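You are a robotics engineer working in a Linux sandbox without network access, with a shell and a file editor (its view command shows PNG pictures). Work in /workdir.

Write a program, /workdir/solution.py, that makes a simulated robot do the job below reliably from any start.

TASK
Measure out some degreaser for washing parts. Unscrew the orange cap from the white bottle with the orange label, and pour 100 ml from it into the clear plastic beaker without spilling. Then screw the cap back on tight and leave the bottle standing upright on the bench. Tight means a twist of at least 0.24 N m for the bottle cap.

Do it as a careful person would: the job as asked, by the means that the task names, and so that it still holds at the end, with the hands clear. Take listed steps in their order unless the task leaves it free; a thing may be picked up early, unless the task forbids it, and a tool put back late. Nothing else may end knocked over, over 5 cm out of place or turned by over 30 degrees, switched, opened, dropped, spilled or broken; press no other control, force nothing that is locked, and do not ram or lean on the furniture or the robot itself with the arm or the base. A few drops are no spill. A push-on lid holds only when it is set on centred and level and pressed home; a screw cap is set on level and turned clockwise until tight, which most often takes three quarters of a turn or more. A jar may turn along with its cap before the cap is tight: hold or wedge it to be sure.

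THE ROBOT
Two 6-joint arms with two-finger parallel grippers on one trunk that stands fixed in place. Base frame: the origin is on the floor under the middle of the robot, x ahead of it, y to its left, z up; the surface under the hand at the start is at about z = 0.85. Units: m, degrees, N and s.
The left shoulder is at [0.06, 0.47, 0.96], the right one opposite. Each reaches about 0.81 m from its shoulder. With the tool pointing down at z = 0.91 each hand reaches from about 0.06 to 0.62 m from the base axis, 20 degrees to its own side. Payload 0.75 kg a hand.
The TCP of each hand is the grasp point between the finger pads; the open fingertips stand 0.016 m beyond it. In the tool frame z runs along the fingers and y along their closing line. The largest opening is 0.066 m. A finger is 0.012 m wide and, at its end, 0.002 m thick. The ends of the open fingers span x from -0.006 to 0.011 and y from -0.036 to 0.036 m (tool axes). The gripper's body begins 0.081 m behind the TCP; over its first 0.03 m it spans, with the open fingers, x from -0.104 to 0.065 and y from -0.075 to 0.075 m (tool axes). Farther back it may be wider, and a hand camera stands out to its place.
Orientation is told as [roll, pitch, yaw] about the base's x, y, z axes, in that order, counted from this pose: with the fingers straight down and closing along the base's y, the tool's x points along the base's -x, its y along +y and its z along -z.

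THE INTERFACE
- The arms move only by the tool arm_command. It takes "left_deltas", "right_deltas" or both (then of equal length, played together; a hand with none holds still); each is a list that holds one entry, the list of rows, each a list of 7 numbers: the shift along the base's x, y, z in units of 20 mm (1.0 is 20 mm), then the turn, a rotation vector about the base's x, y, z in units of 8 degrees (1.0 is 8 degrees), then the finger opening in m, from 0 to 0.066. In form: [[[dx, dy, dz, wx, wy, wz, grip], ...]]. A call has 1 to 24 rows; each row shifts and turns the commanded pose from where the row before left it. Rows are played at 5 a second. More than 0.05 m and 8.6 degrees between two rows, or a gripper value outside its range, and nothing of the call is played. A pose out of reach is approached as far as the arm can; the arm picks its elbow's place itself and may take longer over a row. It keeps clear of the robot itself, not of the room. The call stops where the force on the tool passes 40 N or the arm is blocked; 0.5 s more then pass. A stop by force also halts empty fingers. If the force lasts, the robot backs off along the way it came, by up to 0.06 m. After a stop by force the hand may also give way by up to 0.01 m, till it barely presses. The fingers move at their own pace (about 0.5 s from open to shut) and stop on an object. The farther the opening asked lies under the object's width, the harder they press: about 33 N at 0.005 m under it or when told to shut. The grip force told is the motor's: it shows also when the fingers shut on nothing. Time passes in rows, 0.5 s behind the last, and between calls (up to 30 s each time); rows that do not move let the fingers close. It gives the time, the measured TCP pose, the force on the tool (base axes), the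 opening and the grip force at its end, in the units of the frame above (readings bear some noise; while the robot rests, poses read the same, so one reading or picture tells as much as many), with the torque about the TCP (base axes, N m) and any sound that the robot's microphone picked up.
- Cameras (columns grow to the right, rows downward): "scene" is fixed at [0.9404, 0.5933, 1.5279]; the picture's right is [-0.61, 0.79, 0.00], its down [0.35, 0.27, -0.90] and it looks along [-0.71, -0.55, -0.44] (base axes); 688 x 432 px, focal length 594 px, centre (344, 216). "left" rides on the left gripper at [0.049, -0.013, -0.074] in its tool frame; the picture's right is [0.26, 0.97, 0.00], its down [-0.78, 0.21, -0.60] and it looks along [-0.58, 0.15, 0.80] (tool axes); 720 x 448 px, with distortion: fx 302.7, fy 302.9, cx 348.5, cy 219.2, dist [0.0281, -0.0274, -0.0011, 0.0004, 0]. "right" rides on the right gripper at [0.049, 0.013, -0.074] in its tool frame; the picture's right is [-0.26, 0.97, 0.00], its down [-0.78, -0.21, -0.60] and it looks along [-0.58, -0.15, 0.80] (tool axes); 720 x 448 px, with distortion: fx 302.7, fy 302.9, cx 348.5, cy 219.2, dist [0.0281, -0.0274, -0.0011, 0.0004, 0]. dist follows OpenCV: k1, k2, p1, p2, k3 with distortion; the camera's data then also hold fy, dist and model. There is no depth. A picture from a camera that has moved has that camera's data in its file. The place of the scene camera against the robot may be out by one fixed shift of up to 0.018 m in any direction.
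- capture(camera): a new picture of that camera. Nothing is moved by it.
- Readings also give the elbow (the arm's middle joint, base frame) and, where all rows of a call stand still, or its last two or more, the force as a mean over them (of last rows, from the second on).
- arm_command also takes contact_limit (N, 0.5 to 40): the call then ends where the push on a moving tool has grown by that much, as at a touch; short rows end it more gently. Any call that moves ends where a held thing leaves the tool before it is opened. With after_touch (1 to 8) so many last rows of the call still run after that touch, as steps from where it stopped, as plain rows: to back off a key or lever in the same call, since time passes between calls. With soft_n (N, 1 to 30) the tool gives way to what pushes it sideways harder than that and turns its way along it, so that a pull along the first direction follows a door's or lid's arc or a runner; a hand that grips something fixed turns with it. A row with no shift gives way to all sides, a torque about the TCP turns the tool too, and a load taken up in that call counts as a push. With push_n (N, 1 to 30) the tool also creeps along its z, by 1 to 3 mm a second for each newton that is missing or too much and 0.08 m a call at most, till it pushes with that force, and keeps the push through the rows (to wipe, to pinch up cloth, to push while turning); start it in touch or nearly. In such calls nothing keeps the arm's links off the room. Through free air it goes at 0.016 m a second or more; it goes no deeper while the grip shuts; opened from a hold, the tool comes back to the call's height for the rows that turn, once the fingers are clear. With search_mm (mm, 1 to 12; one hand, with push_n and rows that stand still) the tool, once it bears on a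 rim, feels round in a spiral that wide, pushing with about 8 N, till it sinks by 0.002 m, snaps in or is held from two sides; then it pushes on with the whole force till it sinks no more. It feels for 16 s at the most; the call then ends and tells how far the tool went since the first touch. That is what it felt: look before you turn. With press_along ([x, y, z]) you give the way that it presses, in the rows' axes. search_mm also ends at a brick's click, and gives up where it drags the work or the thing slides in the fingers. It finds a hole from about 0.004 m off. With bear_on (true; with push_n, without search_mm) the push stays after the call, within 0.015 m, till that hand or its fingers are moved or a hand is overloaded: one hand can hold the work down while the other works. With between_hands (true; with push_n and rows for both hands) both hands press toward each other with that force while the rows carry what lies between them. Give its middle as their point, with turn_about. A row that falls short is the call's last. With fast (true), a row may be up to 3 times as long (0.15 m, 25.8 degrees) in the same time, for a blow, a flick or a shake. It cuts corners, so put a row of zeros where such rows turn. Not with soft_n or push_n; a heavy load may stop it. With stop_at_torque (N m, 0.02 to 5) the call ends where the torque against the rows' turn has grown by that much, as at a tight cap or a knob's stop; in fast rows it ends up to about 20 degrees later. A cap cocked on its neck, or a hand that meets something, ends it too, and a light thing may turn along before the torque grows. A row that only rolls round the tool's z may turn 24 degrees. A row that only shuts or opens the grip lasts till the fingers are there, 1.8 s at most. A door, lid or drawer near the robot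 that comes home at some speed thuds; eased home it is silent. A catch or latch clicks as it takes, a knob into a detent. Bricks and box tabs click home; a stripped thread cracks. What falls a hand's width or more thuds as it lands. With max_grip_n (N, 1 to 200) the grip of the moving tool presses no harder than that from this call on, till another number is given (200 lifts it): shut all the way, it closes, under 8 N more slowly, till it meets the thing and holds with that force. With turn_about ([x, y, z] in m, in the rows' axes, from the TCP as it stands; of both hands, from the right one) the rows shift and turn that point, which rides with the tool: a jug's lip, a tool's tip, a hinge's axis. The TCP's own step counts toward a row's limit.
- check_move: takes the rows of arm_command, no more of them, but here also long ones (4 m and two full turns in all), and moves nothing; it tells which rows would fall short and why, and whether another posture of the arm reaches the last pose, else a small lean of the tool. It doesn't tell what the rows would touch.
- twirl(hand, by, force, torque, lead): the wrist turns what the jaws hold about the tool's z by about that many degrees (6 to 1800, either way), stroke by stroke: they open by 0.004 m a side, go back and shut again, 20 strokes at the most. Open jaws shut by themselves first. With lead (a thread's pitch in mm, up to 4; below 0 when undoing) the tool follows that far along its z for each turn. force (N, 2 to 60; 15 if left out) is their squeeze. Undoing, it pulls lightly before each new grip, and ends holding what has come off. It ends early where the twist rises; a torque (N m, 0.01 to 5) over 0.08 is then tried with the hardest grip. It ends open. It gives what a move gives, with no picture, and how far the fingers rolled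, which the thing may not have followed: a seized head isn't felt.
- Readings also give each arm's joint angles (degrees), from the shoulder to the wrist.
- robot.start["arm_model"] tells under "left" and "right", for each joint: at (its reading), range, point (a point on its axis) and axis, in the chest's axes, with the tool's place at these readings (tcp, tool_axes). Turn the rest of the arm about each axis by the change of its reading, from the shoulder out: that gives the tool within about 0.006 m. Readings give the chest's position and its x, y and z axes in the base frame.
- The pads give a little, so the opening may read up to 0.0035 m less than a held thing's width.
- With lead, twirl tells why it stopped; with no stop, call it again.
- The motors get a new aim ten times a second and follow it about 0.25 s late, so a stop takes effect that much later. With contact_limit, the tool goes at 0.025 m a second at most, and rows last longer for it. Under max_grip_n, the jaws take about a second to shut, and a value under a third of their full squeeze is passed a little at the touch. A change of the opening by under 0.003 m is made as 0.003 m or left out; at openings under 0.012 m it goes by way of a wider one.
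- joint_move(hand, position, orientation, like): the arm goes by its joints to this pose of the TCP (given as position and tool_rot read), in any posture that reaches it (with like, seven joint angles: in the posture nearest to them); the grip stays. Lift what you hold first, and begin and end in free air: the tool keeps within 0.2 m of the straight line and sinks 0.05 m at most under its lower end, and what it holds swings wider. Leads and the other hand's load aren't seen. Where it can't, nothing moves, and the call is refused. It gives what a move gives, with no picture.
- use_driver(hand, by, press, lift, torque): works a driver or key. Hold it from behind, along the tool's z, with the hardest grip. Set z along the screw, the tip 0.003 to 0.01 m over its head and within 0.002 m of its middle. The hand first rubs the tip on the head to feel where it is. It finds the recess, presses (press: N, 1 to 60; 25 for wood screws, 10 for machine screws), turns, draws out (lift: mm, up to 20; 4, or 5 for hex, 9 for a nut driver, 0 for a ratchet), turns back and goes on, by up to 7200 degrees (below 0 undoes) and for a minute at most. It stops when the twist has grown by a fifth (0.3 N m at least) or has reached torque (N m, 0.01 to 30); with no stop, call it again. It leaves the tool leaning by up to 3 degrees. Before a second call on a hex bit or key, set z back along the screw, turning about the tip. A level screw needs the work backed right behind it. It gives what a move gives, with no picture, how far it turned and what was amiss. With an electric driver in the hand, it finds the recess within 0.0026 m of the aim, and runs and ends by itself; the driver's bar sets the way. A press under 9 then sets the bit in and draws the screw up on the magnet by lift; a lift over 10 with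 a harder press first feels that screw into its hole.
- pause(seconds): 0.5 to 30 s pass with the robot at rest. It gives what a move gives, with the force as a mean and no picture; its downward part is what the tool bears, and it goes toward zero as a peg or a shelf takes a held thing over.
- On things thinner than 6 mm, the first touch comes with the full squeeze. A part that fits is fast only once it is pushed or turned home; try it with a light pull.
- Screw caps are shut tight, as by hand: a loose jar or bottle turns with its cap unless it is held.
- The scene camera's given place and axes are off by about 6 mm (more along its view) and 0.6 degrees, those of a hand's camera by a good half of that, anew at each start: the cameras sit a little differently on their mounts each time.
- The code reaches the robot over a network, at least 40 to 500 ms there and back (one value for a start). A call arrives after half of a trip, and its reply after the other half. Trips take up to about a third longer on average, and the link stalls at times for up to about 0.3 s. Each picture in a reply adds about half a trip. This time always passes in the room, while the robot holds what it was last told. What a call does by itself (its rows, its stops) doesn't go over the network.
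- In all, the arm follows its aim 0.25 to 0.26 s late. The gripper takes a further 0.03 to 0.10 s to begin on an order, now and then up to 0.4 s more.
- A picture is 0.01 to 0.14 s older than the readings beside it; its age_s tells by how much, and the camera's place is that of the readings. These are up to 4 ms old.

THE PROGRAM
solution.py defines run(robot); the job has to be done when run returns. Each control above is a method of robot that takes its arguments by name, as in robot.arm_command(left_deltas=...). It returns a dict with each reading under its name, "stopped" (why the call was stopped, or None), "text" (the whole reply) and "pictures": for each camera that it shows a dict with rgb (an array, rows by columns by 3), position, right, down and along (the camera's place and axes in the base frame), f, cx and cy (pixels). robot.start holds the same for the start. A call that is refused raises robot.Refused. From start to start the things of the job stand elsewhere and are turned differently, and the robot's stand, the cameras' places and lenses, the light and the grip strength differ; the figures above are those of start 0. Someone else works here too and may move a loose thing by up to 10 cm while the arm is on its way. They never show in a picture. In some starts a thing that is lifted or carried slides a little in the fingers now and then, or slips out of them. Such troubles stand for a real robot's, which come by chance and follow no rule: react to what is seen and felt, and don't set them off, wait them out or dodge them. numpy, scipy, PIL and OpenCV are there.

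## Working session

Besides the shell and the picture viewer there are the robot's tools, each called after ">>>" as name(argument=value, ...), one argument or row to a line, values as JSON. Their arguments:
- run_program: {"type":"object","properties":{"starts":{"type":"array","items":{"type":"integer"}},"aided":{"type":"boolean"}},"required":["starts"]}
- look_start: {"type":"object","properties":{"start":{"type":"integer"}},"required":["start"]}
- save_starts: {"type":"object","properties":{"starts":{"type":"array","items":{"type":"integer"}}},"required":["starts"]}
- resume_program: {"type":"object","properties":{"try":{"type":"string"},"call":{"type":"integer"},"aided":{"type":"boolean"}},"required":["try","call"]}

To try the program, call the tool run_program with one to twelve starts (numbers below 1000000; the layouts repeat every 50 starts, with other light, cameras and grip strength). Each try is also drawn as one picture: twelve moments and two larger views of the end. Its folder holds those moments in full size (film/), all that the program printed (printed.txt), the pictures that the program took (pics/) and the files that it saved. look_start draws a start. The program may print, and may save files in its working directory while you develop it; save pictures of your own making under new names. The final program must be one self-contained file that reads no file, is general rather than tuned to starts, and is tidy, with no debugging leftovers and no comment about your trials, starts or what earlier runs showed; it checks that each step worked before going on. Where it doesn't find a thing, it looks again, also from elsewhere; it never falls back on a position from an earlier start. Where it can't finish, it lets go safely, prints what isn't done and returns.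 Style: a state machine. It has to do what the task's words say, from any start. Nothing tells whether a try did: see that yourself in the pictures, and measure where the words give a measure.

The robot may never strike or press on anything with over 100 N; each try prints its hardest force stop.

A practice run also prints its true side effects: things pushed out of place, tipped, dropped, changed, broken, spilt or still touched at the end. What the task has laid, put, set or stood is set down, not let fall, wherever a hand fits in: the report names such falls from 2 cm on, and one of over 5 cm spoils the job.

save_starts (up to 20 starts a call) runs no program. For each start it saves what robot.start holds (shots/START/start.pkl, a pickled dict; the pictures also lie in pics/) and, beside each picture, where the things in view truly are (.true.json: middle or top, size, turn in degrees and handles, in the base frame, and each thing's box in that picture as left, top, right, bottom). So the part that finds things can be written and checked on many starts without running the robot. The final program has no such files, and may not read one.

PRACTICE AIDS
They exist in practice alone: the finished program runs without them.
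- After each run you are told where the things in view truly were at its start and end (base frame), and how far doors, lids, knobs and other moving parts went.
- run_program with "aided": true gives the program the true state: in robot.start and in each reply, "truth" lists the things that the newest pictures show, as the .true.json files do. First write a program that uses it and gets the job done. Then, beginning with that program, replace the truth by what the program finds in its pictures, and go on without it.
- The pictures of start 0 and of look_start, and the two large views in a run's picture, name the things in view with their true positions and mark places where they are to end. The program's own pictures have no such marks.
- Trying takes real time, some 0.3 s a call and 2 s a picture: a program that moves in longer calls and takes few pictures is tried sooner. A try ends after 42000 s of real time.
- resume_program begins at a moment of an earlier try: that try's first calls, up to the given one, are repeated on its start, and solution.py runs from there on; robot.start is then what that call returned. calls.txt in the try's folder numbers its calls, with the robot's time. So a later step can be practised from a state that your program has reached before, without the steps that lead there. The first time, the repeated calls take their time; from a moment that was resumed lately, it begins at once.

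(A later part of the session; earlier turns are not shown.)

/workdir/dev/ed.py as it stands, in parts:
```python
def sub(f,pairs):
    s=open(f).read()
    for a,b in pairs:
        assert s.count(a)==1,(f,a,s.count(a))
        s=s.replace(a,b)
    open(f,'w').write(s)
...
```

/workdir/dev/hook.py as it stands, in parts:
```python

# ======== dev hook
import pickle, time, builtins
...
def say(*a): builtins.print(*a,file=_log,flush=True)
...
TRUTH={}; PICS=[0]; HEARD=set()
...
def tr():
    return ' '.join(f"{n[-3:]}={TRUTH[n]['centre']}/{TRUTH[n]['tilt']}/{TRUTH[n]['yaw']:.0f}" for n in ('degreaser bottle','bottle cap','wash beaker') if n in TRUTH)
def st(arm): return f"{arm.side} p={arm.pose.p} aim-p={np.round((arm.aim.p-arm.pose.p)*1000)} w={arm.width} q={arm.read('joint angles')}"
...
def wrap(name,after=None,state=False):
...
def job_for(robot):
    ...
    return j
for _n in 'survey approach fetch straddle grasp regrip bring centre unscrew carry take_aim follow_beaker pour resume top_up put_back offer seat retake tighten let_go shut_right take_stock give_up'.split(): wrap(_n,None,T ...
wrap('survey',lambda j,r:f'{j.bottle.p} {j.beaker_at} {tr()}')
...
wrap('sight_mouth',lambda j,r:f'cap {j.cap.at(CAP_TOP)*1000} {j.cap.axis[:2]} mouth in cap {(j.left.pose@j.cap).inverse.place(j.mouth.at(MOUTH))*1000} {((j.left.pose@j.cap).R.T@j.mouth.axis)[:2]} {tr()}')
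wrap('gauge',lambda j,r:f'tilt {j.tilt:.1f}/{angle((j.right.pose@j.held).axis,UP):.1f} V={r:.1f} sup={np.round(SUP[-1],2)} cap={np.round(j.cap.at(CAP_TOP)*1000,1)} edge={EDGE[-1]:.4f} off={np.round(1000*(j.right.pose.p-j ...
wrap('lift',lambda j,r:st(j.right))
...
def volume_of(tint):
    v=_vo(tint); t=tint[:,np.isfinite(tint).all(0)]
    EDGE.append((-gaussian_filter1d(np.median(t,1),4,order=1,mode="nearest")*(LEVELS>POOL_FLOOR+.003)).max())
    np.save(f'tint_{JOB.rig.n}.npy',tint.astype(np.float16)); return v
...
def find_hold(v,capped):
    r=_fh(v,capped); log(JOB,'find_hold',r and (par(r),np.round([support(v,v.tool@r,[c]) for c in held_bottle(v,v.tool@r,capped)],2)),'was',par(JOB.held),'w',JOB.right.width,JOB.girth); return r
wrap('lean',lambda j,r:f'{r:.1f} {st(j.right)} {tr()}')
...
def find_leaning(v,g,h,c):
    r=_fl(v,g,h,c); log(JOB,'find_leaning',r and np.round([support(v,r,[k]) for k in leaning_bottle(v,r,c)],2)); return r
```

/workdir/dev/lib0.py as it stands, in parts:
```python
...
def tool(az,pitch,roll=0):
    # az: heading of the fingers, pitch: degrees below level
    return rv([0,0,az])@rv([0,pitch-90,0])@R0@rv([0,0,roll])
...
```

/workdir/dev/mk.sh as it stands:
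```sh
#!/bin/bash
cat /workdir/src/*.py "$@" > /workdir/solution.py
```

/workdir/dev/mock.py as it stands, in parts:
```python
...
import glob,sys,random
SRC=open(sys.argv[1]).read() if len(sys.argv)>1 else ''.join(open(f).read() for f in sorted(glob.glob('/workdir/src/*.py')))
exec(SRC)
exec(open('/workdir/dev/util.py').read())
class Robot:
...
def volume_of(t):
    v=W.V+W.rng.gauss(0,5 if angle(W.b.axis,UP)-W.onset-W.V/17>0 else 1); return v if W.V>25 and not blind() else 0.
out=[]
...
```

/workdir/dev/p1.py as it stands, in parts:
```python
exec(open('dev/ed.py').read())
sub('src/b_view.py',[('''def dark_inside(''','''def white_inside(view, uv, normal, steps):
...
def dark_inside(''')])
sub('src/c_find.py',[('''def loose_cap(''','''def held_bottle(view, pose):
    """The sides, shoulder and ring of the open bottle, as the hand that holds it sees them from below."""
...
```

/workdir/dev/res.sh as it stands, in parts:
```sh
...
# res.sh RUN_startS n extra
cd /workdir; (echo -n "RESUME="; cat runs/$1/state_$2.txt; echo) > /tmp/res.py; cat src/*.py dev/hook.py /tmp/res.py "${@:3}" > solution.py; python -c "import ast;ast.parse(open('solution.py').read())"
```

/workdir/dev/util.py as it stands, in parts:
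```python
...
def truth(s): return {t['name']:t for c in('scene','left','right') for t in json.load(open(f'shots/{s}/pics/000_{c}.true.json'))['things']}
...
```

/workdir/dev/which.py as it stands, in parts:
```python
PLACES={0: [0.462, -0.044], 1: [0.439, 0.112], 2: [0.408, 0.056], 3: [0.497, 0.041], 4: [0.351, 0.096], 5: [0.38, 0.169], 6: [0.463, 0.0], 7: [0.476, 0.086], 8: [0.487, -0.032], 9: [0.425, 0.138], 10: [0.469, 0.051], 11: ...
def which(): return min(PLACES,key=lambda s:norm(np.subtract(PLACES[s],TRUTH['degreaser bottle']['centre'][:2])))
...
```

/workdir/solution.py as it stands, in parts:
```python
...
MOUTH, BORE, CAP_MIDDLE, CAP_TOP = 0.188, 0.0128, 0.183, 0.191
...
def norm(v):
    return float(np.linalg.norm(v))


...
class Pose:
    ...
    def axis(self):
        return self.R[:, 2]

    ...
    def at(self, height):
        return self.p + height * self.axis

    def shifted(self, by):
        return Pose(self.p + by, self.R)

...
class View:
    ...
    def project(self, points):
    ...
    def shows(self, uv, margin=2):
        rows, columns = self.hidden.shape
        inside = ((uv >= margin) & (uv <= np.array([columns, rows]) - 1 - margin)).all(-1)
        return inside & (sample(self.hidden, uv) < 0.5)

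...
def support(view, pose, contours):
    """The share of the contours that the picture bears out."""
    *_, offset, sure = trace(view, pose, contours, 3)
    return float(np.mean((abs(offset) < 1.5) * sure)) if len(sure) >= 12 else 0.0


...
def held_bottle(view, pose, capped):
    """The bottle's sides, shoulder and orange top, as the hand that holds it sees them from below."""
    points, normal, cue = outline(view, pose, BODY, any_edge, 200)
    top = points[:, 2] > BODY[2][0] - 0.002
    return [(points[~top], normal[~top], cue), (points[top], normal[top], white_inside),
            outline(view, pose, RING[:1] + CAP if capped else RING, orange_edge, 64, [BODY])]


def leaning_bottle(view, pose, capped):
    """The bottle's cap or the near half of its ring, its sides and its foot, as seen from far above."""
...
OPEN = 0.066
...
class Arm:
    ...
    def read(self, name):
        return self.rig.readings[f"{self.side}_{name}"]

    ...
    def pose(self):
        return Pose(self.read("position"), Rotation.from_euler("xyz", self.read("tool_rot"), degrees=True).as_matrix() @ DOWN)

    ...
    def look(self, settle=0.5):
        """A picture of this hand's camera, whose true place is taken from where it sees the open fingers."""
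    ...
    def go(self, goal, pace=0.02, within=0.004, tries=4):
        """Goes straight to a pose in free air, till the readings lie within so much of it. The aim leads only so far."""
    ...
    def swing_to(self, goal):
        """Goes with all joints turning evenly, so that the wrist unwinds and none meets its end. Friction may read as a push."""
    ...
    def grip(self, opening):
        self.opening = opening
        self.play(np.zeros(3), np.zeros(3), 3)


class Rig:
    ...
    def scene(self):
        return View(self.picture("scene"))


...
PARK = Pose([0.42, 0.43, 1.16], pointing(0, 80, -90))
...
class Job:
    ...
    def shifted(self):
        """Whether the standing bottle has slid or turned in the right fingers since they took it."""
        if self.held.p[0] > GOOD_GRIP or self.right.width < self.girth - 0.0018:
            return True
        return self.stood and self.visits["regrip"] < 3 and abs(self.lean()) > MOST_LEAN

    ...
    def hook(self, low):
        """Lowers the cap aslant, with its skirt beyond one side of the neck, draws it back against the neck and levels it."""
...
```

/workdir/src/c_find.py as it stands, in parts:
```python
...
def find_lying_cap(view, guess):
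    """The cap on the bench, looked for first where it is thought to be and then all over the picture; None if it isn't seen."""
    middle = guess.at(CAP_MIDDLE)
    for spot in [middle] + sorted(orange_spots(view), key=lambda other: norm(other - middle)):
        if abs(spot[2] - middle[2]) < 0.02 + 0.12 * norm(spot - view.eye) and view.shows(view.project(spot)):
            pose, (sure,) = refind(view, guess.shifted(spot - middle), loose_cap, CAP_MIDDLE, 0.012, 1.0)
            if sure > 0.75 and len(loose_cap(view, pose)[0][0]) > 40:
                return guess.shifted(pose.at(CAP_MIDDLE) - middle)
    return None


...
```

```bash
cd /workdir; cat dev/which.py | cut -c1-300 | head -20; cat dev/e19.py | cut -c1-220; ls -la --time-style=full-iso runs/063_start45 | head -5
```

```text
PLACES={0: [0.462, -0.044], 1: [0.439, 0.112], 2: [0.408, 0.056], 3: [0.497, 0.041], 4: [0.351, 0.096], 5: [0.38, 0.169], 6: [0.463, 0.0], 7: [0.476, 0.086], 8: [0.487, -0.032], 9: [0.425, 0.138], 10: [0.469, 0.051], 11: [0.469, 0.12], 12: [0.367, 0.067], 13: [0.549, 0.072], 14: [0.461, 0.126], 15: 
def which(): return min(PLACES,key=lambda s:norm(np.subtract(PLACES[s],TRUTH['degreaser bottle']['centre'][:2])))
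def dump(j):
    R=j.right; rim=j.rim.copy(); straight=bearing(rim-SHOULDER['right'])
    def g(az,h,pitch=55): return Pose(rim+(h-RIM)*UP+.042*heading(az-90),pointing(az,pitch))
    az=max(straight+np.arange(-60,61,5),key=lambda a:min(room('right',g(a,h,p)) for h,p in((.08,55),(.16,55),(.25,0))))
    def jm(p): j.rig.call('joint_move',hand='right',position=p.p.tolist(),orientation=told(p.R)); R.aim=p
    R.go(R.pose.shifted(.08*UP),.02,.02); jm(g(az,.20)); R.go(g(az,.125),.01,.004); R.look(); j.rig.scene()
    R.go(g(az,.074),.005,.003,3); R.grip(0); j.rig.scene(); log(j,'dump grip',st(R),tr())
    R.rise(.12); jm(g(az,.27,0)); d=175 if R.wrist>0 else -175
    R.roll(d,rate=8); j.rig.call('pause',seconds=2); R.grip(OPEN); j.rig.call('pause',seconds=20); j.rig.scene(); log(j,'dumped',st(R),tr())
def rel(j):
    t=TRUTH; b=np.array(t['degreaser bottle']['centre']); f=heading(bearing(j.right.pose.axis))
    return f"true tilt={t['degreaser bottle']['tilt']} at={b} centre along={(b-j.right.pose.p)@f*1000:.0f} h={(j.right.pose.p[2]-.85)*1000:.0f} w={j.right.width} q={j.right.read('joint angles')[3]}"
def run(robot):
    j=job_for(robot); R=j.right; s=which()
    d={13:.035,26:.035,9:.045,2:.05,5:.02,22:.01,28:.03}[s]
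    real_raise,real_free,real_grasp=j.raise_right,j.free_left,j.grasp
    def grasp():
        j.bottle=j.bottle.shifted(-.006*heading(j.azimuth)); return real_grasp()
    def centre():
        del j.centre
        if d: R.nudge(d*heading(bearing(R.pose.axis)),pace=.006)
        j.note_standing(); j.rig.scene(); say('DRAGGED',d,rel(j)); return j.centre
    def unscrew():
        j.take_cap(0); j.left.ease(-.004); j.tight=j.dosed=True; j.rig.scene(); say('HELD',rel(j)); return j.let_go
    real_nudge=R.nudge
    def nudge(*a,**k):
        r=real_nudge(*a,**k)
        if j.tight: say('   n',f'z={R.pose.p[2]:.4f} lead={R.aim.p[2]-R.pose.p[2]:.3f} F={R.read("ft_force")} left z={j.left.pose.p[2]:.4f}')
        return r
    def raise_right(h):
        try: real_raise(h)
        finally: j.rig.scene(); say('RAISED',h,rel(j))
    j.centre,j.unscrew,j.raise_right,j.grasp,R.nudge=centre,unscrew,raise_right,grasp,nudge
    j.run()
total 1812
drwxr-xr-x   4 agent agent    4096 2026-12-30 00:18:02.227484053 +0000 .
drwxr-xr-x 228 agent agent   12288 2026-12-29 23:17:15.743647812 +0000 ..
-rw-r--r--   1 agent agent    4090 1970-01-01 00:00:00.000000000 +0000 calls.txt
drwxr-xr-x   2 agent agent    4096 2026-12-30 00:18:02.219484053 +0000 film
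```

```bash
cd /workdir; python3 - <<'EOF'
exec(open('dev/ed.py').read())
sub('src/c_find.py',[("        if abs(spot[2] - middle[2]) < 0.02 + 0.12 * norm(spot - view.eye) and view.shows(view.project(spot)):",
"        on_bench = abs(spot[2] - middle[2]) < 0.02 + 0.1 * norm(spot - view.eye)\n        if on_bench and norm(spot - middle) < 0.5 and view.shows(view.project(spot)):")])
sub('dev/hook.py',[("centre unscrew carry","centre unscrew lay_cap seek_cap pick_cap carry"),
(" cap={np.round(j.cap.at(CAP_TOP)*1000,1)} edge="," edge=")])
open('dev/hook.py','a').write('''wrap('lay_cap',lambda j,r:f'lying={j.lying.at(CAP_MIDDLE)} up={j.lying.axis[:2]} {st(j.left)} {tr()}')
wrap('pick_cap',lambda j,r:f'{r.__name__} lying={j.lying.at(CAP_MIDDLE)} cap={j.cap and j.cap.at(CAP_TOP)*1000} {st(j.left)} {tr()}')
wrap('seek_cap',lambda j,r:f'lying={j.lying.at(CAP_MIDDLE)} {tr()}')
wrap('free_left',lambda j,r:f'{st(j.left)}')
''')
EOF
cat > dev/e21.py <<'EOF'
def run(robot):
    j=job_for(robot); L=j.left; s=which()
    exact=norm(np.subtract(PLACES[s],TRUTH['degreaser bottle']['centre'][:2]))<.002
    off={2:[0,0,0],5:[0.02,.10,0],9:[0,-.05,0],13:[.06,.16,0.05]}.get(s if exact else -1)
    if off is not None:
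        real=j.offer
        def carry():
            j.dosed=True; L.swing_to(PARK); return j.bring
        def offer():
            del j.offer
            L.go(L.pose.shifted(off),.02,.01,2); L.grip(OPEN); L.grip(0.0); j.rig.scene(); L.look(); say('DROPPED',st(L),tr())
            return j.offer
        j.carry,j.offer=carry,offer
    j.run()
EOF
head -2 dev/which.py > /tmp/which.py; dev/mk.sh dev/hook.py /tmp/which.py dev/e21.py; python3 -c "import ast;ast.parse(open('solution.py').read())"
```

```text
(no output)
```

>>> run_program(
  starts=[45,54,12,41,48,49,8,30,2,5,9,13],
  aided=true,
)

```text
start 45: the program crashed; ended at 0 s after 0 calls; force stops 0; side effects: none; picture: runs/064_start45/film.png
truly, at the start (base frame, m): degreaser bottle middle [0.467, 0.129, 0.944], turned 6.0 degrees; wash beaker middle [0.378, -0.226, 0.895], turned -2.0 degrees; bottle cap middle [0.467, 0.129, 1.033], turned 6.0 degrees; microfibre cloth middle [0.43, -0.562, 0.853], its own corners [[0.32, -0.467, 0.854], [0.335, -0.669, 0.853], [0.539, -0.657, 0.855], [0.526, -0.452, 0.856]], 100% lying open; nail brush middle [0.57, -0.42, 0.867], turned -5.0 degrees; yellow harness brake connector middle [0.599, 0.189, 0.865], turned -60.0 degrees; blue-ringed harness throttle connector middle [0.609, 0.203, 0.868], turned -80.0 degrees; lock ring middle [0.6, -0.33, 0.9], turned -90.0 degrees; green harness display connector middle [0.62, 0.201, 0.876], turned -59.0 degrees; yellow-ringed harness brake connector middle [0.607, 0.228, 0.864], turned -121.0 degrees; wiring harness middle [0.595, 0.239, 0.857], turned 163.0 degrees; harness branch middle [0.629, 0.249, 0.869]; harness branch middle [0.632, 0.244, 0.865]; harness branch middle [0.633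, 0.247, 0.858]; harness cable middle [0.64, 0.219, 0.859]
truly, at the end (base frame, m): degreaser bottle middle [0.467, 0.129, 0.944], turned 6.0 degrees; wash beaker middle [0.378, -0.226, 0.895], turned -2.0 degrees; bottle cap middle [0.467, 0.129, 1.033], turned 6.0 degrees; microfibre cloth middle [0.43, -0.562, 0.853], its own corners [[0.32, -0.467, 0.854], [0.335, -0.669, 0.853], [0.539, -0.657, 0.855], [0.526, -0.452, 0.856]], 100% lying open; nail brush middle [0.57, -0.42, 0.867], turned -5.0 degrees; yellow harness brake connector middle [0.599, 0.189, 0.865], turned -60.0 degrees; blue-ringed harness throttle connector middle [0.609, 0.203, 0.868], turned -80.0 degrees; lock ring middle [0.6, -0.33, 0.9], turned -90.0 degrees; green harness display connector middle [0.62, 0.201, 0.876], turned -59.0 degrees; yellow-ringed harness brake connector middle [0.607, 0.228, 0.864], turned -121.0 degrees; wiring harness middle [0.595, 0.239, 0.857], turned 163.0 degrees; harness branch middle [0.629, 0.249, 0.869]; harness branch middle [0.632, 0.244, 0.865]; harness branch middle [0.633, 0.247, 0.858]; harness cable middle [0.64, 0.219, 0.859]
Traceback (most recent call last):
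  File "solution.py", line 2101, in run
    j=job_for(robot); L=j.left; s=which()
                                  ^^^^^
NameError: name 'which' is not defined

start 54: the program crashed; ended at 0 s after 0 calls; force stops 0; side effects: none; picture: runs/064_start54/film.png
truly, at the start (base frame, m): degreaser bottle middle [0.351, 0.096, 0.944], turned 88.0 degrees; wash beaker middle [0.319, -0.14, 0.895], turned 11.0 degrees; bottle cap middle [0.351, 0.096, 1.033], turned 88.0 degrees; yellow harness brake connector middle [0.549, 0.139, 0.865], turned -60.0 degrees; blue-ringed harness throttle connector middle [0.559, 0.153, 0.868], turned -80.0 degrees; yellow-ringed harness brake connector middle [0.557, 0.178, 0.864], turned -121.0 degrees; green harness display connector middle [0.57, 0.151, 0.876], turned -59.0 degrees; wiring harness middle [0.545, 0.189, 0.857], turned 163.0 degrees; harness branch middle [0.579, 0.199, 0.869]; harness branch middle [0.582, 0.194, 0.865]; harness branch middle [0.583, 0.197, 0.858]; harness cable middle [0.59, 0.169, 0.859]; right brake handle middle [0.613, 0.056, 0.862], turned to -0.0 degrees (shut 0.0, open 22.0)
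truly, at the end (base frame, m): degreaser bottle middle [0.351, 0.096, 0.944], turned 88.0 degrees; wash beaker middle [0.319, -0.14, 0.895], turned 11.0 degrees; bottle cap middle [0.351, 0.096, 1.033], turned 88.0 degrees; yellow harness brake connector middle [0.549, 0.139, 0.865], turned -60.0 degrees; blue-ringed harness throttle connector middle [0.559, 0.153, 0.868], turned -80.0 degrees; yellow-ringed harness brake connector middle [0.557, 0.178, 0.864], turned -121.0 degrees; green harness display connector middle [0.57, 0.151, 0.876], turned -59.0 degrees; wiring harness middle [0.545, 0.189, 0.857], turned 163.0 degrees; harness branch middle [0.579, 0.199, 0.869]; harness branch middle [0.582, 0.194, 0.865]; harness branch middle [0.583, 0.197, 0.858]; harness cable middle [0.59, 0.169, 0.859]; right brake handle middle [0.613, 0.056, 0.862], turned to -0.0 degrees (shut 0.0, open 22.0)
truly, parts that move: right brake handle turns from 0 (shut) to 22 (open) degrees: -0 at the start, -0 to -0 on the way, -0 at the end
Traceback (most recent call last):
  File "solution.py", line 2101, in run
    j=job_for(robot); L=j.left; s=which()
                                  ^^^^^
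NameError: name 'which' is not defined

start 12: the program crashed; ended at 0 s after 0 calls; force stops 0; side effects: none; picture: runs/064_start12/film.png
truly, at the start (base frame, m): degreaser bottle middle [0.367, 0.067, 0.944], turned 31.0 degrees; wash beaker middle [0.457, -0.153, 0.895], turned -164.0 degrees; bottle cap middle [0.367, 0.067, 1.033], turned 31.0 degrees; lock ring middle [0.55, -0.28, 0.9], turned -90.0 degrees; yellow harness brake connector middle [0.549, 0.239, 0.865], turned -60.0 degrees; blue-ringed harness throttle connector middle [0.559, 0.253, 0.868], turned -80.0 degrees; green harness display connector middle [0.57, 0.251, 0.876], turned -59.0 degrees; yellow-ringed harness brake connector middle [0.557, 0.278, 0.864], turned -121.0 degrees; wiring harness middle [0.545, 0.289, 0.857], turned 163.0 degrees; right brake handle middle [0.613, 0.156, 0.862], turned to -0.0 degrees (shut 0.0, open 22.0)
truly, at the end (base frame, m): degreaser bottle middle [0.367, 0.067, 0.944], turned 31.0 degrees; wash beaker middle [0.457, -0.153, 0.895], turned -164.0 degrees; bottle cap middle [0.367, 0.067, 1.033], turned 31.0 degrees; lock ring middle [0.55, -0.28, 0.9], turned -90.0 degrees; yellow harness brake connector middle [0.549, 0.239, 0.865], turned -60.0 degrees; blue-ringed harness throttle connector middle [0.559, 0.253, 0.868], turned -80.0 degrees; green harness display connector middle [0.57, 0.251, 0.876], turned -59.0 degrees; yellow-ringed harness brake connector middle [0.557, 0.278, 0.864], turned -121.0 degrees; wiring harness middle [0.545, 0.289, 0.857], turned 163.0 degrees; right brake handle middle [0.613, 0.156, 0.862], turned to -0.0 degrees (shut 0.0, open 22.0)
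truly, parts that move: right brake handle turns from 0 (shut) to 22 (open) degrees: -0 at the start, -0 to -0 on the way, -0 at the end
Traceback (most recent call last):
  File "solution.py", line 2101, in run
    j=job_for(robot); L=j.left; s=which()
                                  ^^^^^
NameError: name 'which' is not defined

start 41: the program crashed; ended at 0 s after 0 calls; force stops 0; side effects: none; picture: runs/064_start41/film.png
truly, at the start (base frame, m): degreaser bottle middle [0.378, 0.156, 0.944], turned -81.0 degrees; wash beaker middle [0.463, -0.125, 0.895], turned 134.0 degrees; bottle cap middle [0.378, 0.156, 1.033], turned -81.0 degrees; yellow harness brake connector middle [0.549, 0.189, 0.865], turned -60.0 degrees; blue-ringed harness throttle connector middle [0.559, 0.203, 0.868], turned -80.0 degrees; green harness display connector middle [0.57, 0.201, 0.876], turned -59.0 degrees; yellow-ringed harness brake connector middle [0.557, 0.228, 0.864], turned -121.0 degrees; wiring harness middle [0.545, 0.239, 0.857], turned 163.0 degrees; harness branch middle [0.579, 0.249, 0.869]; harness branch middle [0.582, 0.244, 0.865]; harness branch middle [0.583, 0.247, 0.858]; harness cable middle [0.59, 0.219, 0.859]; harness branch middle [0.589, 0.24, 0.859]; harness main connector middle [0.594, 0.188, 0.856], turned 56.0 degrees; right brake handle middle [0.613, 0.106, 0.862], turned to -0.0 degrees (shut 0.0, open 22.0); lock ring middle [0.55, -0.33, 0.9], turned -90.0 degrees
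truly, at the end (base frame, m): degreaser bottle middle [0.378, 0.156, 0.944], turned -81.0 degrees; wash beaker middle [0.463, -0.125, 0.895], turned 134.0 degrees; bottle cap middle [0.378, 0.156, 1.033], turned -81.0 degrees; yellow harness brake connector middle [0.549, 0.189, 0.865], turned -60.0 degrees; blue-ringed harness throttle connector middle [0.559, 0.203, 0.868], turned -80.0 degrees; green harness display connector middle [0.57, 0.201, 0.876], turned -59.0 degrees; yellow-ringed harness brake connector middle [0.557, 0.228, 0.864], turned -121.0 degrees; wiring harness middle [0.545, 0.239, 0.857], turned 163.0 degrees; harness branch middle [0.579, 0.249, 0.869]; harness branch middle [0.582, 0.244, 0.865]; harness branch middle [0.583, 0.247, 0.858]; harness cable middle [0.59, 0.219, 0.859]; harness branch middle [0.589, 0.24, 0.859]; harness main connector middle [0.594, 0.188, 0.856], turned 56.0 degrees; right brake handle middle [0.613, 0.106, 0.862], turned to -0.0 degrees (shut 0.0, open 22.0); lock ring middle [0.55, -0.33, 0.9], turned -90.0 degrees
truly, parts that move: right brake handle turns from 0 (shut) to 22 (open) degrees: -0 at the start, -0 to -0 on the way, -0 at the end
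Traceback (most recent call last):
  File "solution.py", line 2101, in run
    j=job_for(robot); L=j.left; s=which()
                                  ^^^^^
NameError: name 'which' is not defined

start 48: the program crashed; ended at 0 s after 0 calls; force stops 0; side effects: none; picture: runs/064_start48/film.png
truly, at the start (base frame, m): degreaser bottle middle [0.461, 0.068, 0.944], turned -33.0 degrees; wash beaker middle [0.381, -0.047, 0.895], turned 76.0 degrees; bottle cap middle [0.461, 0.068, 1.033], turned -33.0 degrees; lock ring middle [0.55, -0.28, 0.9], turned -90.0 degrees; yellow harness brake connector middle [0.549, 0.239, 0.865], turned -60.0 degrees; green harness display connector middle [0.57, 0.251, 0.876], turned -59.0 degrees; yellow-ringed harness brake connector middle [0.557, 0.278, 0.864], turned -121.0 degrees; wiring harness middle [0.545, 0.289, 0.857], turned 163.0 degrees
truly, at the end (base frame, m): degreaser bottle middle [0.461, 0.068, 0.944], turned -33.0 degrees; wash beaker middle [0.381, -0.047, 0.895], turned 76.0 degrees; bottle cap middle [0.461, 0.068, 1.033], turned -33.0 degrees; lock ring middle [0.55, -0.28, 0.9], turned -90.0 degrees; yellow harness brake connector middle [0.549, 0.239, 0.865], turned -60.0 degrees; green harness display connector middle [0.57, 0.251, 0.876], turned -59.0 degrees; yellow-ringed harness brake connector middle [0.557, 0.278, 0.864], turned -121.0 degrees; wiring harness middle [0.545, 0.289, 0.857], turned 163.0 degrees
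Traceback (most recent call last):
  File "solution.py", line 2101, in run
    j=job_for(robot); L=j.left; s=which()
                                  ^^^^^
NameError: name 'which' is not defined

start 49: the program crashed; ended at 0 s after 0 calls; force stops 0; side effects: none; picture: runs/064_start49/film.png
truly, at the start (base frame, m): degreaser bottle middle [0.494, 0.122, 0.944], turned -123.0 degrees; wash beaker middle [0.551, -0.073, 0.895], turned 136.0 degrees; bottle cap middle [0.494, 0.122, 1.033], turned -123.0 degrees; wiring harness middle [0.645, 0.189, 0.857], turned 163.0 degrees; yellow harness brake connector middle [0.649, 0.139, 0.865], turned -60.0 degrees
truly, at the end (base frame, m): degreaser bottle middle [0.494, 0.122, 0.944], turned -123.0 degrees; wash beaker middle [0.551, -0.073, 0.895], turned 136.0 degrees; bottle cap middle [0.494, 0.122, 1.033], turned -123.0 degrees; wiring harness middle [0.645, 0.189, 0.857], turned 163.0 degrees; yellow harness brake connector middle [0.649, 0.139, 0.865], turned -60.0 degrees
Traceback (most recent call last):
  File "solution.py", line 2101, in run
    j=job_for(robot); L=j.left; s=which()
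                                  ^^^^^
NameError: name 'which' is not defined

start 8: the program crashed; ended at 0 s after 0 calls; force stops 0; side effects: none; picture: runs/064_start8/film.png
truly, at the start (base frame, m): degreaser bottle middle [0.487, -0.032, 0.944], turned -137.0 degrees; wash beaker middle [0.399, -0.227, 0.895], turned 59.0 degrees; bottle cap middle [0.487, -0.032, 1.033], turned -137.0 degrees; test lead plug middle [0.541, 0.516, 0.855], turned 96.0 degrees; lock ring middle [0.55, -0.38, 0.9], turned -90.0 degrees
truly, at the end (base frame, m): degreaser bottle middle [0.487, -0.032, 0.944], turned -137.0 degrees; wash beaker middle [0.399, -0.227, 0.895], turned 59.0 degrees; bottle cap middle [0.487, -0.032, 1.033], turned -137.0 degrees; test lead plug middle [0.541, 0.516, 0.855], turned 96.0 degrees; lock ring middle [0.55, -0.38, 0.9], turned -90.0 degrees
Traceback (most recent call last):
  File "solution.py", line 2101, in run
    j=job_for(robot); L=j.left; s=which()
                                  ^^^^^
NameError: name 'which' is not defined

start 30: the program crashed; ended at 0 s after 0 calls; force stops 0; side effects: none; picture: runs/064_start30/film.png
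truly, at the start (base frame, m): degreaser bottle middle [0.497, -0.025, 0.944], turned -78.0 degrees; wash beaker middle [0.476, -0.226, 0.895], turned -4.0 degrees; bottle cap middle [0.497, -0.025, 1.033], turned -78.0 degrees; yellow harness brake connector middle [0.599, 0.139, 0.865], turned -60.0 degrees; blue-ringed harness throttle connector middle [0.609, 0.153, 0.868], turned -80.0 degrees; green harness display connector middle [0.62, 0.151, 0.876], turned -59.0 degrees; yellow-ringed harness brake connector middle [0.607, 0.178, 0.864], turned -121.0 degrees; wiring harness middle [0.595, 0.189, 0.857], turned 163.0 degrees
truly, at the end (base frame, m): degreaser bottle middle [0.497, -0.025, 0.944], turned -78.0 degrees; wash beaker middle [0.476, -0.226, 0.895], turned -4.0 degrees; bottle cap middle [0.497, -0.025, 1.033], turned -78.0 degrees; yellow harness brake connector middle [0.599, 0.139, 0.865], turned -60.0 degrees; blue-ringed harness throttle connector middle [0.609, 0.153, 0.868], turned -80.0 degrees; green harness display connector middle [0.62, 0.151, 0.876], turned -59.0 degrees; yellow-ringed harness brake connector middle [0.607, 0.178, 0.864], turned -121.0 degrees; wiring harness middle [0.595, 0.189, 0.857], turned 163.0 degrees
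Traceback (most recent call last):
  File "solution.py", line 2101, in run
    j=job_for(robot); L=j.left; s=which()
                                  ^^^^^
NameError: name 'which' is not defined

start 2: the program crashed; ended at 0 s after 0 calls; force stops 0; side effects: none; picture: runs/064_start2/film.png
truly, at the start (base frame, m): degreaser bottle middle [0.408, 0.056, 0.944], turned -26.0 degrees; wash beaker middle [0.473, -0.075, 0.895], turned -170.0 degrees; bottle cap middle [0.408, 0.056, 1.033], turned -26.0 degrees; yellow harness brake connector middle [0.599, 0.189, 0.865], turned -60.0 degrees; blue-ringed harness throttle connector middle [0.609, 0.203, 0.868], turned -80.0 degrees; green harness display connector middle [0.62, 0.201, 0.876], turned -59.0 degrees; yellow-ringed harness brake connector middle [0.607, 0.228, 0.864], turned -121.0 degrees; wiring harness middle [0.595, 0.239, 0.857], turned 163.0 degrees; harness branch middle [0.629, 0.249, 0.869]; harness branch middle [0.632, 0.244, 0.865]; harness branch middle [0.633, 0.247, 0.858]; harness cable middle [0.64, 0.218, 0.859]
truly, at the end (base frame, m): degreaser bottle middle [0.408, 0.056, 0.944], turned -26.0 degrees; wash beaker middle [0.473, -0.075, 0.895], turned -170.0 degrees; bottle cap middle [0.408, 0.056, 1.033], turned -26.0 degrees; yellow harness brake connector middle [0.599, 0.189, 0.865], turned -60.0 degrees; blue-ringed harness throttle connector middle [0.609, 0.203, 0.868], turned -80.0 degrees; green harness display connector middle [0.62, 0.201, 0.876], turned -59.0 degrees; yellow-ringed harness brake connector middle [0.607, 0.228, 0.864], turned -121.0 degrees; wiring harness middle [0.595, 0.239, 0.857], turned 163.0 degrees; harness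 branch middle [0.629, 0.249, 0.869]; harness branch middle [0.632, 0.244, 0.865]; harness branch middle [0.633, 0.247, 0.858]; harness cable middle [0.64, 0.218, 0.859]
Traceback (most recent call last):
  File "solution.py", line 2101, in run
    j=job_for(robot); L=j.left; s=which()
                                  ^^^^^
NameError: name 'which' is not defined

start 5: the program crashed; ended at 0 s after 0 calls; force stops 0; side effects: none; picture: runs/064_start5/film.png
truly, at the start (base frame, m): degreaser bottle middle [0.38, 0.169, 0.944], turned 26.0 degrees; wash beaker middle [0.361, 0.015, 0.895], turned 126.0 degrees; bottle cap middle [0.38, 0.169, 1.033], turned 26.0 degrees; microfibre cloth middle [0.43, -0.512, 0.853], its own corners [[0.32, -0.417, 0.854], [0.335, -0.619, 0.853], [0.539, -0.607, 0.855], [0.526, -0.402, 0.856]], 100% lying open; nail brush middle [0.57, -0.37, 0.867], turned -5.0 degrees; yellow harness brake connector middle [0.599, 0.239, 0.865], turned -60.0 degrees; wiring harness middle [0.595, 0.289, 0.857], turned 163.0 degrees; yellow-ringed harness brake connector middle [0.607, 0.278, 0.864], turned -121.0 degrees; blue-ringed harness throttle connector middle [0.609, 0.253, 0.868], turned -80.0 degrees; green harness display connector middle [0.62, 0.251, 0.876], turned -59.0 degrees; sponge middle [0.53, -0.68, 0.866]; harness branch middle [0.629, 0.299, 0.869]; harness branch middle [0.632, 0.294, 0.865]; harness branch middle [0.633, 0.297, 0.858]
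truly, at the end (base frame, m): degreaser bottle middle [0.38, 0.169, 0.944], turned 26.0 degrees; wash beaker middle [0.361, 0.015, 0.895], turned 126.0 degrees; bottle cap middle [0.38, 0.169, 1.033], turned 26.0 degrees; microfibre cloth middle [0.43, -0.512, 0.853], its own corners [[0.32, -0.417, 0.854], [0.335, -0.619, 0.853], [0.539, -0.607, 0.855], [0.526, -0.402, 0.856]], 100% lying open; nail brush middle [0.57, -0.37, 0.867], turned -5.0 degrees; yellow harness brake connector middle [0.599, 0.239, 0.865], turned -60.0 degrees; wiring harness middle [0.595, 0.289, 0.857], turned 163.0 degrees; yellow-ringed harness brake connector middle [0.607, 0.278, 0.864], turned -121.0 degrees; blue-ringed harness throttle connector middle [0.609, 0.253, 0.868], turned -80.0 degrees; green harness display connector middle [0.62, 0.251, 0.876], turned -59.0 degrees; sponge middle [0.53, -0.68, 0.866]; harness branch middle [0.629, 0.299, 0.869]; harness branch middle [0.632, 0.294, 0.865]; harness branch middle [0.633, 0.297, 0.858]
Traceback (most recent call last):
  File "solution.py", line 2101, in run
    j=job_for(robot); L=j.left; s=which()
                                  ^^^^^
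NameError: name 'which' is not defined

start 9: the program crashed; ended at 0 s after 0 calls; force stops 0; side effects: none; picture: runs/064_start9/film.png
truly, at the start (base frame, m): degreaser bottle middle [0.425, 0.138, 0.944], turned -125.0 degrees; wash beaker middle [0.539, -0.21, 0.895], turned 43.0 degrees; bottle cap middle [0.425, 0.138, 1.033], turned -125.0 degrees; microfibre cloth middle [0.48, -0.512, 0.853], its own corners [[0.37, -0.417, 0.854], [0.385, -0.619, 0.853], [0.589, -0.607, 0.855], [0.576, -0.402, 0.856]], 100% lying open; nail brush middle [0.62, -0.37, 0.867], turned -5.0 degrees
truly, at the end (base frame, m): degreaser bottle middle [0.425, 0.138, 0.944], turned -125.0 degrees; wash beaker middle [0.539, -0.21, 0.895], turned 43.0 degrees; bottle cap middle [0.425, 0.138, 1.033], turned -125.0 degrees; microfibre cloth middle [0.48, -0.512, 0.853], its own corners [[0.37, -0.417, 0.854], [0.385, -0.619, 0.853], [0.589, -0.607, 0.855], [0.576, -0.402, 0.856]], 100% lying open; nail brush middle [0.62, -0.37, 0.867], turned -5.0 degrees
Traceback (most recent call last):
  File "solution.py", line 2101, in run
    j=job_for(robot); L=j.left; s=which()
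                                  ^^^^^
NameError: name 'which' is not defined

start 13: the program crashed; ended at 0 s after 0 calls; force stops 0; side effects: none; picture: runs/064_start13/film.png
truly, at the start (base frame, m): degreaser bottle middle [0.549, 0.072, 0.944], turned -97.0 degrees; wash beaker middle [0.447, -0.133, 0.895], turned 76.0 degrees; bottle cap middle [0.549, 0.072, 1.033], turned -97.0 degrees
truly, at the end (base frame, m): degreaser bottle middle [0.549, 0.072, 0.944], turned -97.0 degrees; wash beaker middle [0.447, -0.133, 0.895], turned 76.0 degrees; bottle cap middle [0.549, 0.072, 1.033], turned -97.0 degrees
Traceback (most recent call last):
  File "solution.py", line 2101, in run
    j=job_for(robot); L=j.left; s=which()
                                  ^^^^^
NameError: name 'which' is not defined
```

```bash
cd /workdir; grep -E "^PLACES|^def which" dev/which.py > /tmp/which.py; dev/mk.sh dev/hook.py /tmp/which.py dev/e21.py
mkdir -p /tmp/mk && cd /tmp/mk && python3 - <<'EOF'
import re,sys
m=open('/workdir/dev/mock.py').read()
head=m[:m.index('out=[]')].replace("SRC=open(sys.argv[1]).read() if len(sys.argv)>1 else ","SRC=").replace("exec(open('/workdir/dev/util.py').read())","exec(open('/workdir/dev/util.py').read().replace('shots/','/workdir/shots/'))")
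exec(head)
s=open('/workdir/solution.py').read()
exec(s[s.index('# ======== dev hook'):].replace("t=tint[:,np.isfinite(tint).all(0)]","return v").replace("np.round([support(v,v.tool@r,[c]) for c in held_bottle(v,v.tool@r,capped)],2)","0").replace("np.round([support(v,r,[k]) for k in leaning_bottle(v,r,c)],2)","0"))
for st_ in (5,8):
    t=truth(st_); W=Robot(np.array(t['degreaser bottle']['centre']),t['wash beaker']['centre'],{},80,1)
    W.start['truth']=[{**v,'tilt':0,'yaw':0} for v in t.values()]
    run(W)
EOF
grep -c . log.txt; grep -E "lay_cap|pick_cap|DROPPED" log.txt | cut -c1-160 | head
```

```text
152 Done: about 0 ml poured, cap tight, bottle standing
254 Done: about 101 ml poured, cap tight, bottle standing
183
== 61 t=77.80000000000031 lay_cap
[74 t=95.60000000000046] lay_cap lying=[0.361 0.37  0.862] up=[-0. -0.] left p=[0.361 0.37  0.935] aim-p=[0. 0. 0.] w=0.066 q=[18.37782443555551, -2.73525349951
== 77 t=100.3000000000005 pick_cap
[95 t=123.40000000000066] pick_cap offer lying=[0.361 0.37  0.862] cap=[ 0. -0.  1.] left p=[0.361 0.37  1.111] aim-p=[0. 0. 0.] w=0.032 q=[18.37782443555551, -
DROPPED left p=[0.381 0.47  1.111] aim-p=[0. 0. 0.] w=0.032 q=[-2.842170943040401e-14, -6.704662974808343, 0.0, 87.86757884181486, 0.0, 98.83708413299348, 131.6
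== 56 t=71.50000000000026 lay_cap
[69 t=89.50000000000041] lay_cap lying=[0.399 0.34  0.862] up=[-0.  0.] left p=[0.399 0.34  0.935] aim-p=[0. 0. 0.] w=0.066 q=[20.980861074025114, 5.27706431880
== 185 t=242.99999999999815 pick_cap
[203 t=266.0999999999975] pick_cap offer lying=[0.399 0.34  0.862] cap=[-0. -0.  1.] left p=[0.399 0.34  1.111] aim-p=[ 0. -0.  0.] w=0.032 q=[20.98086107402511
```

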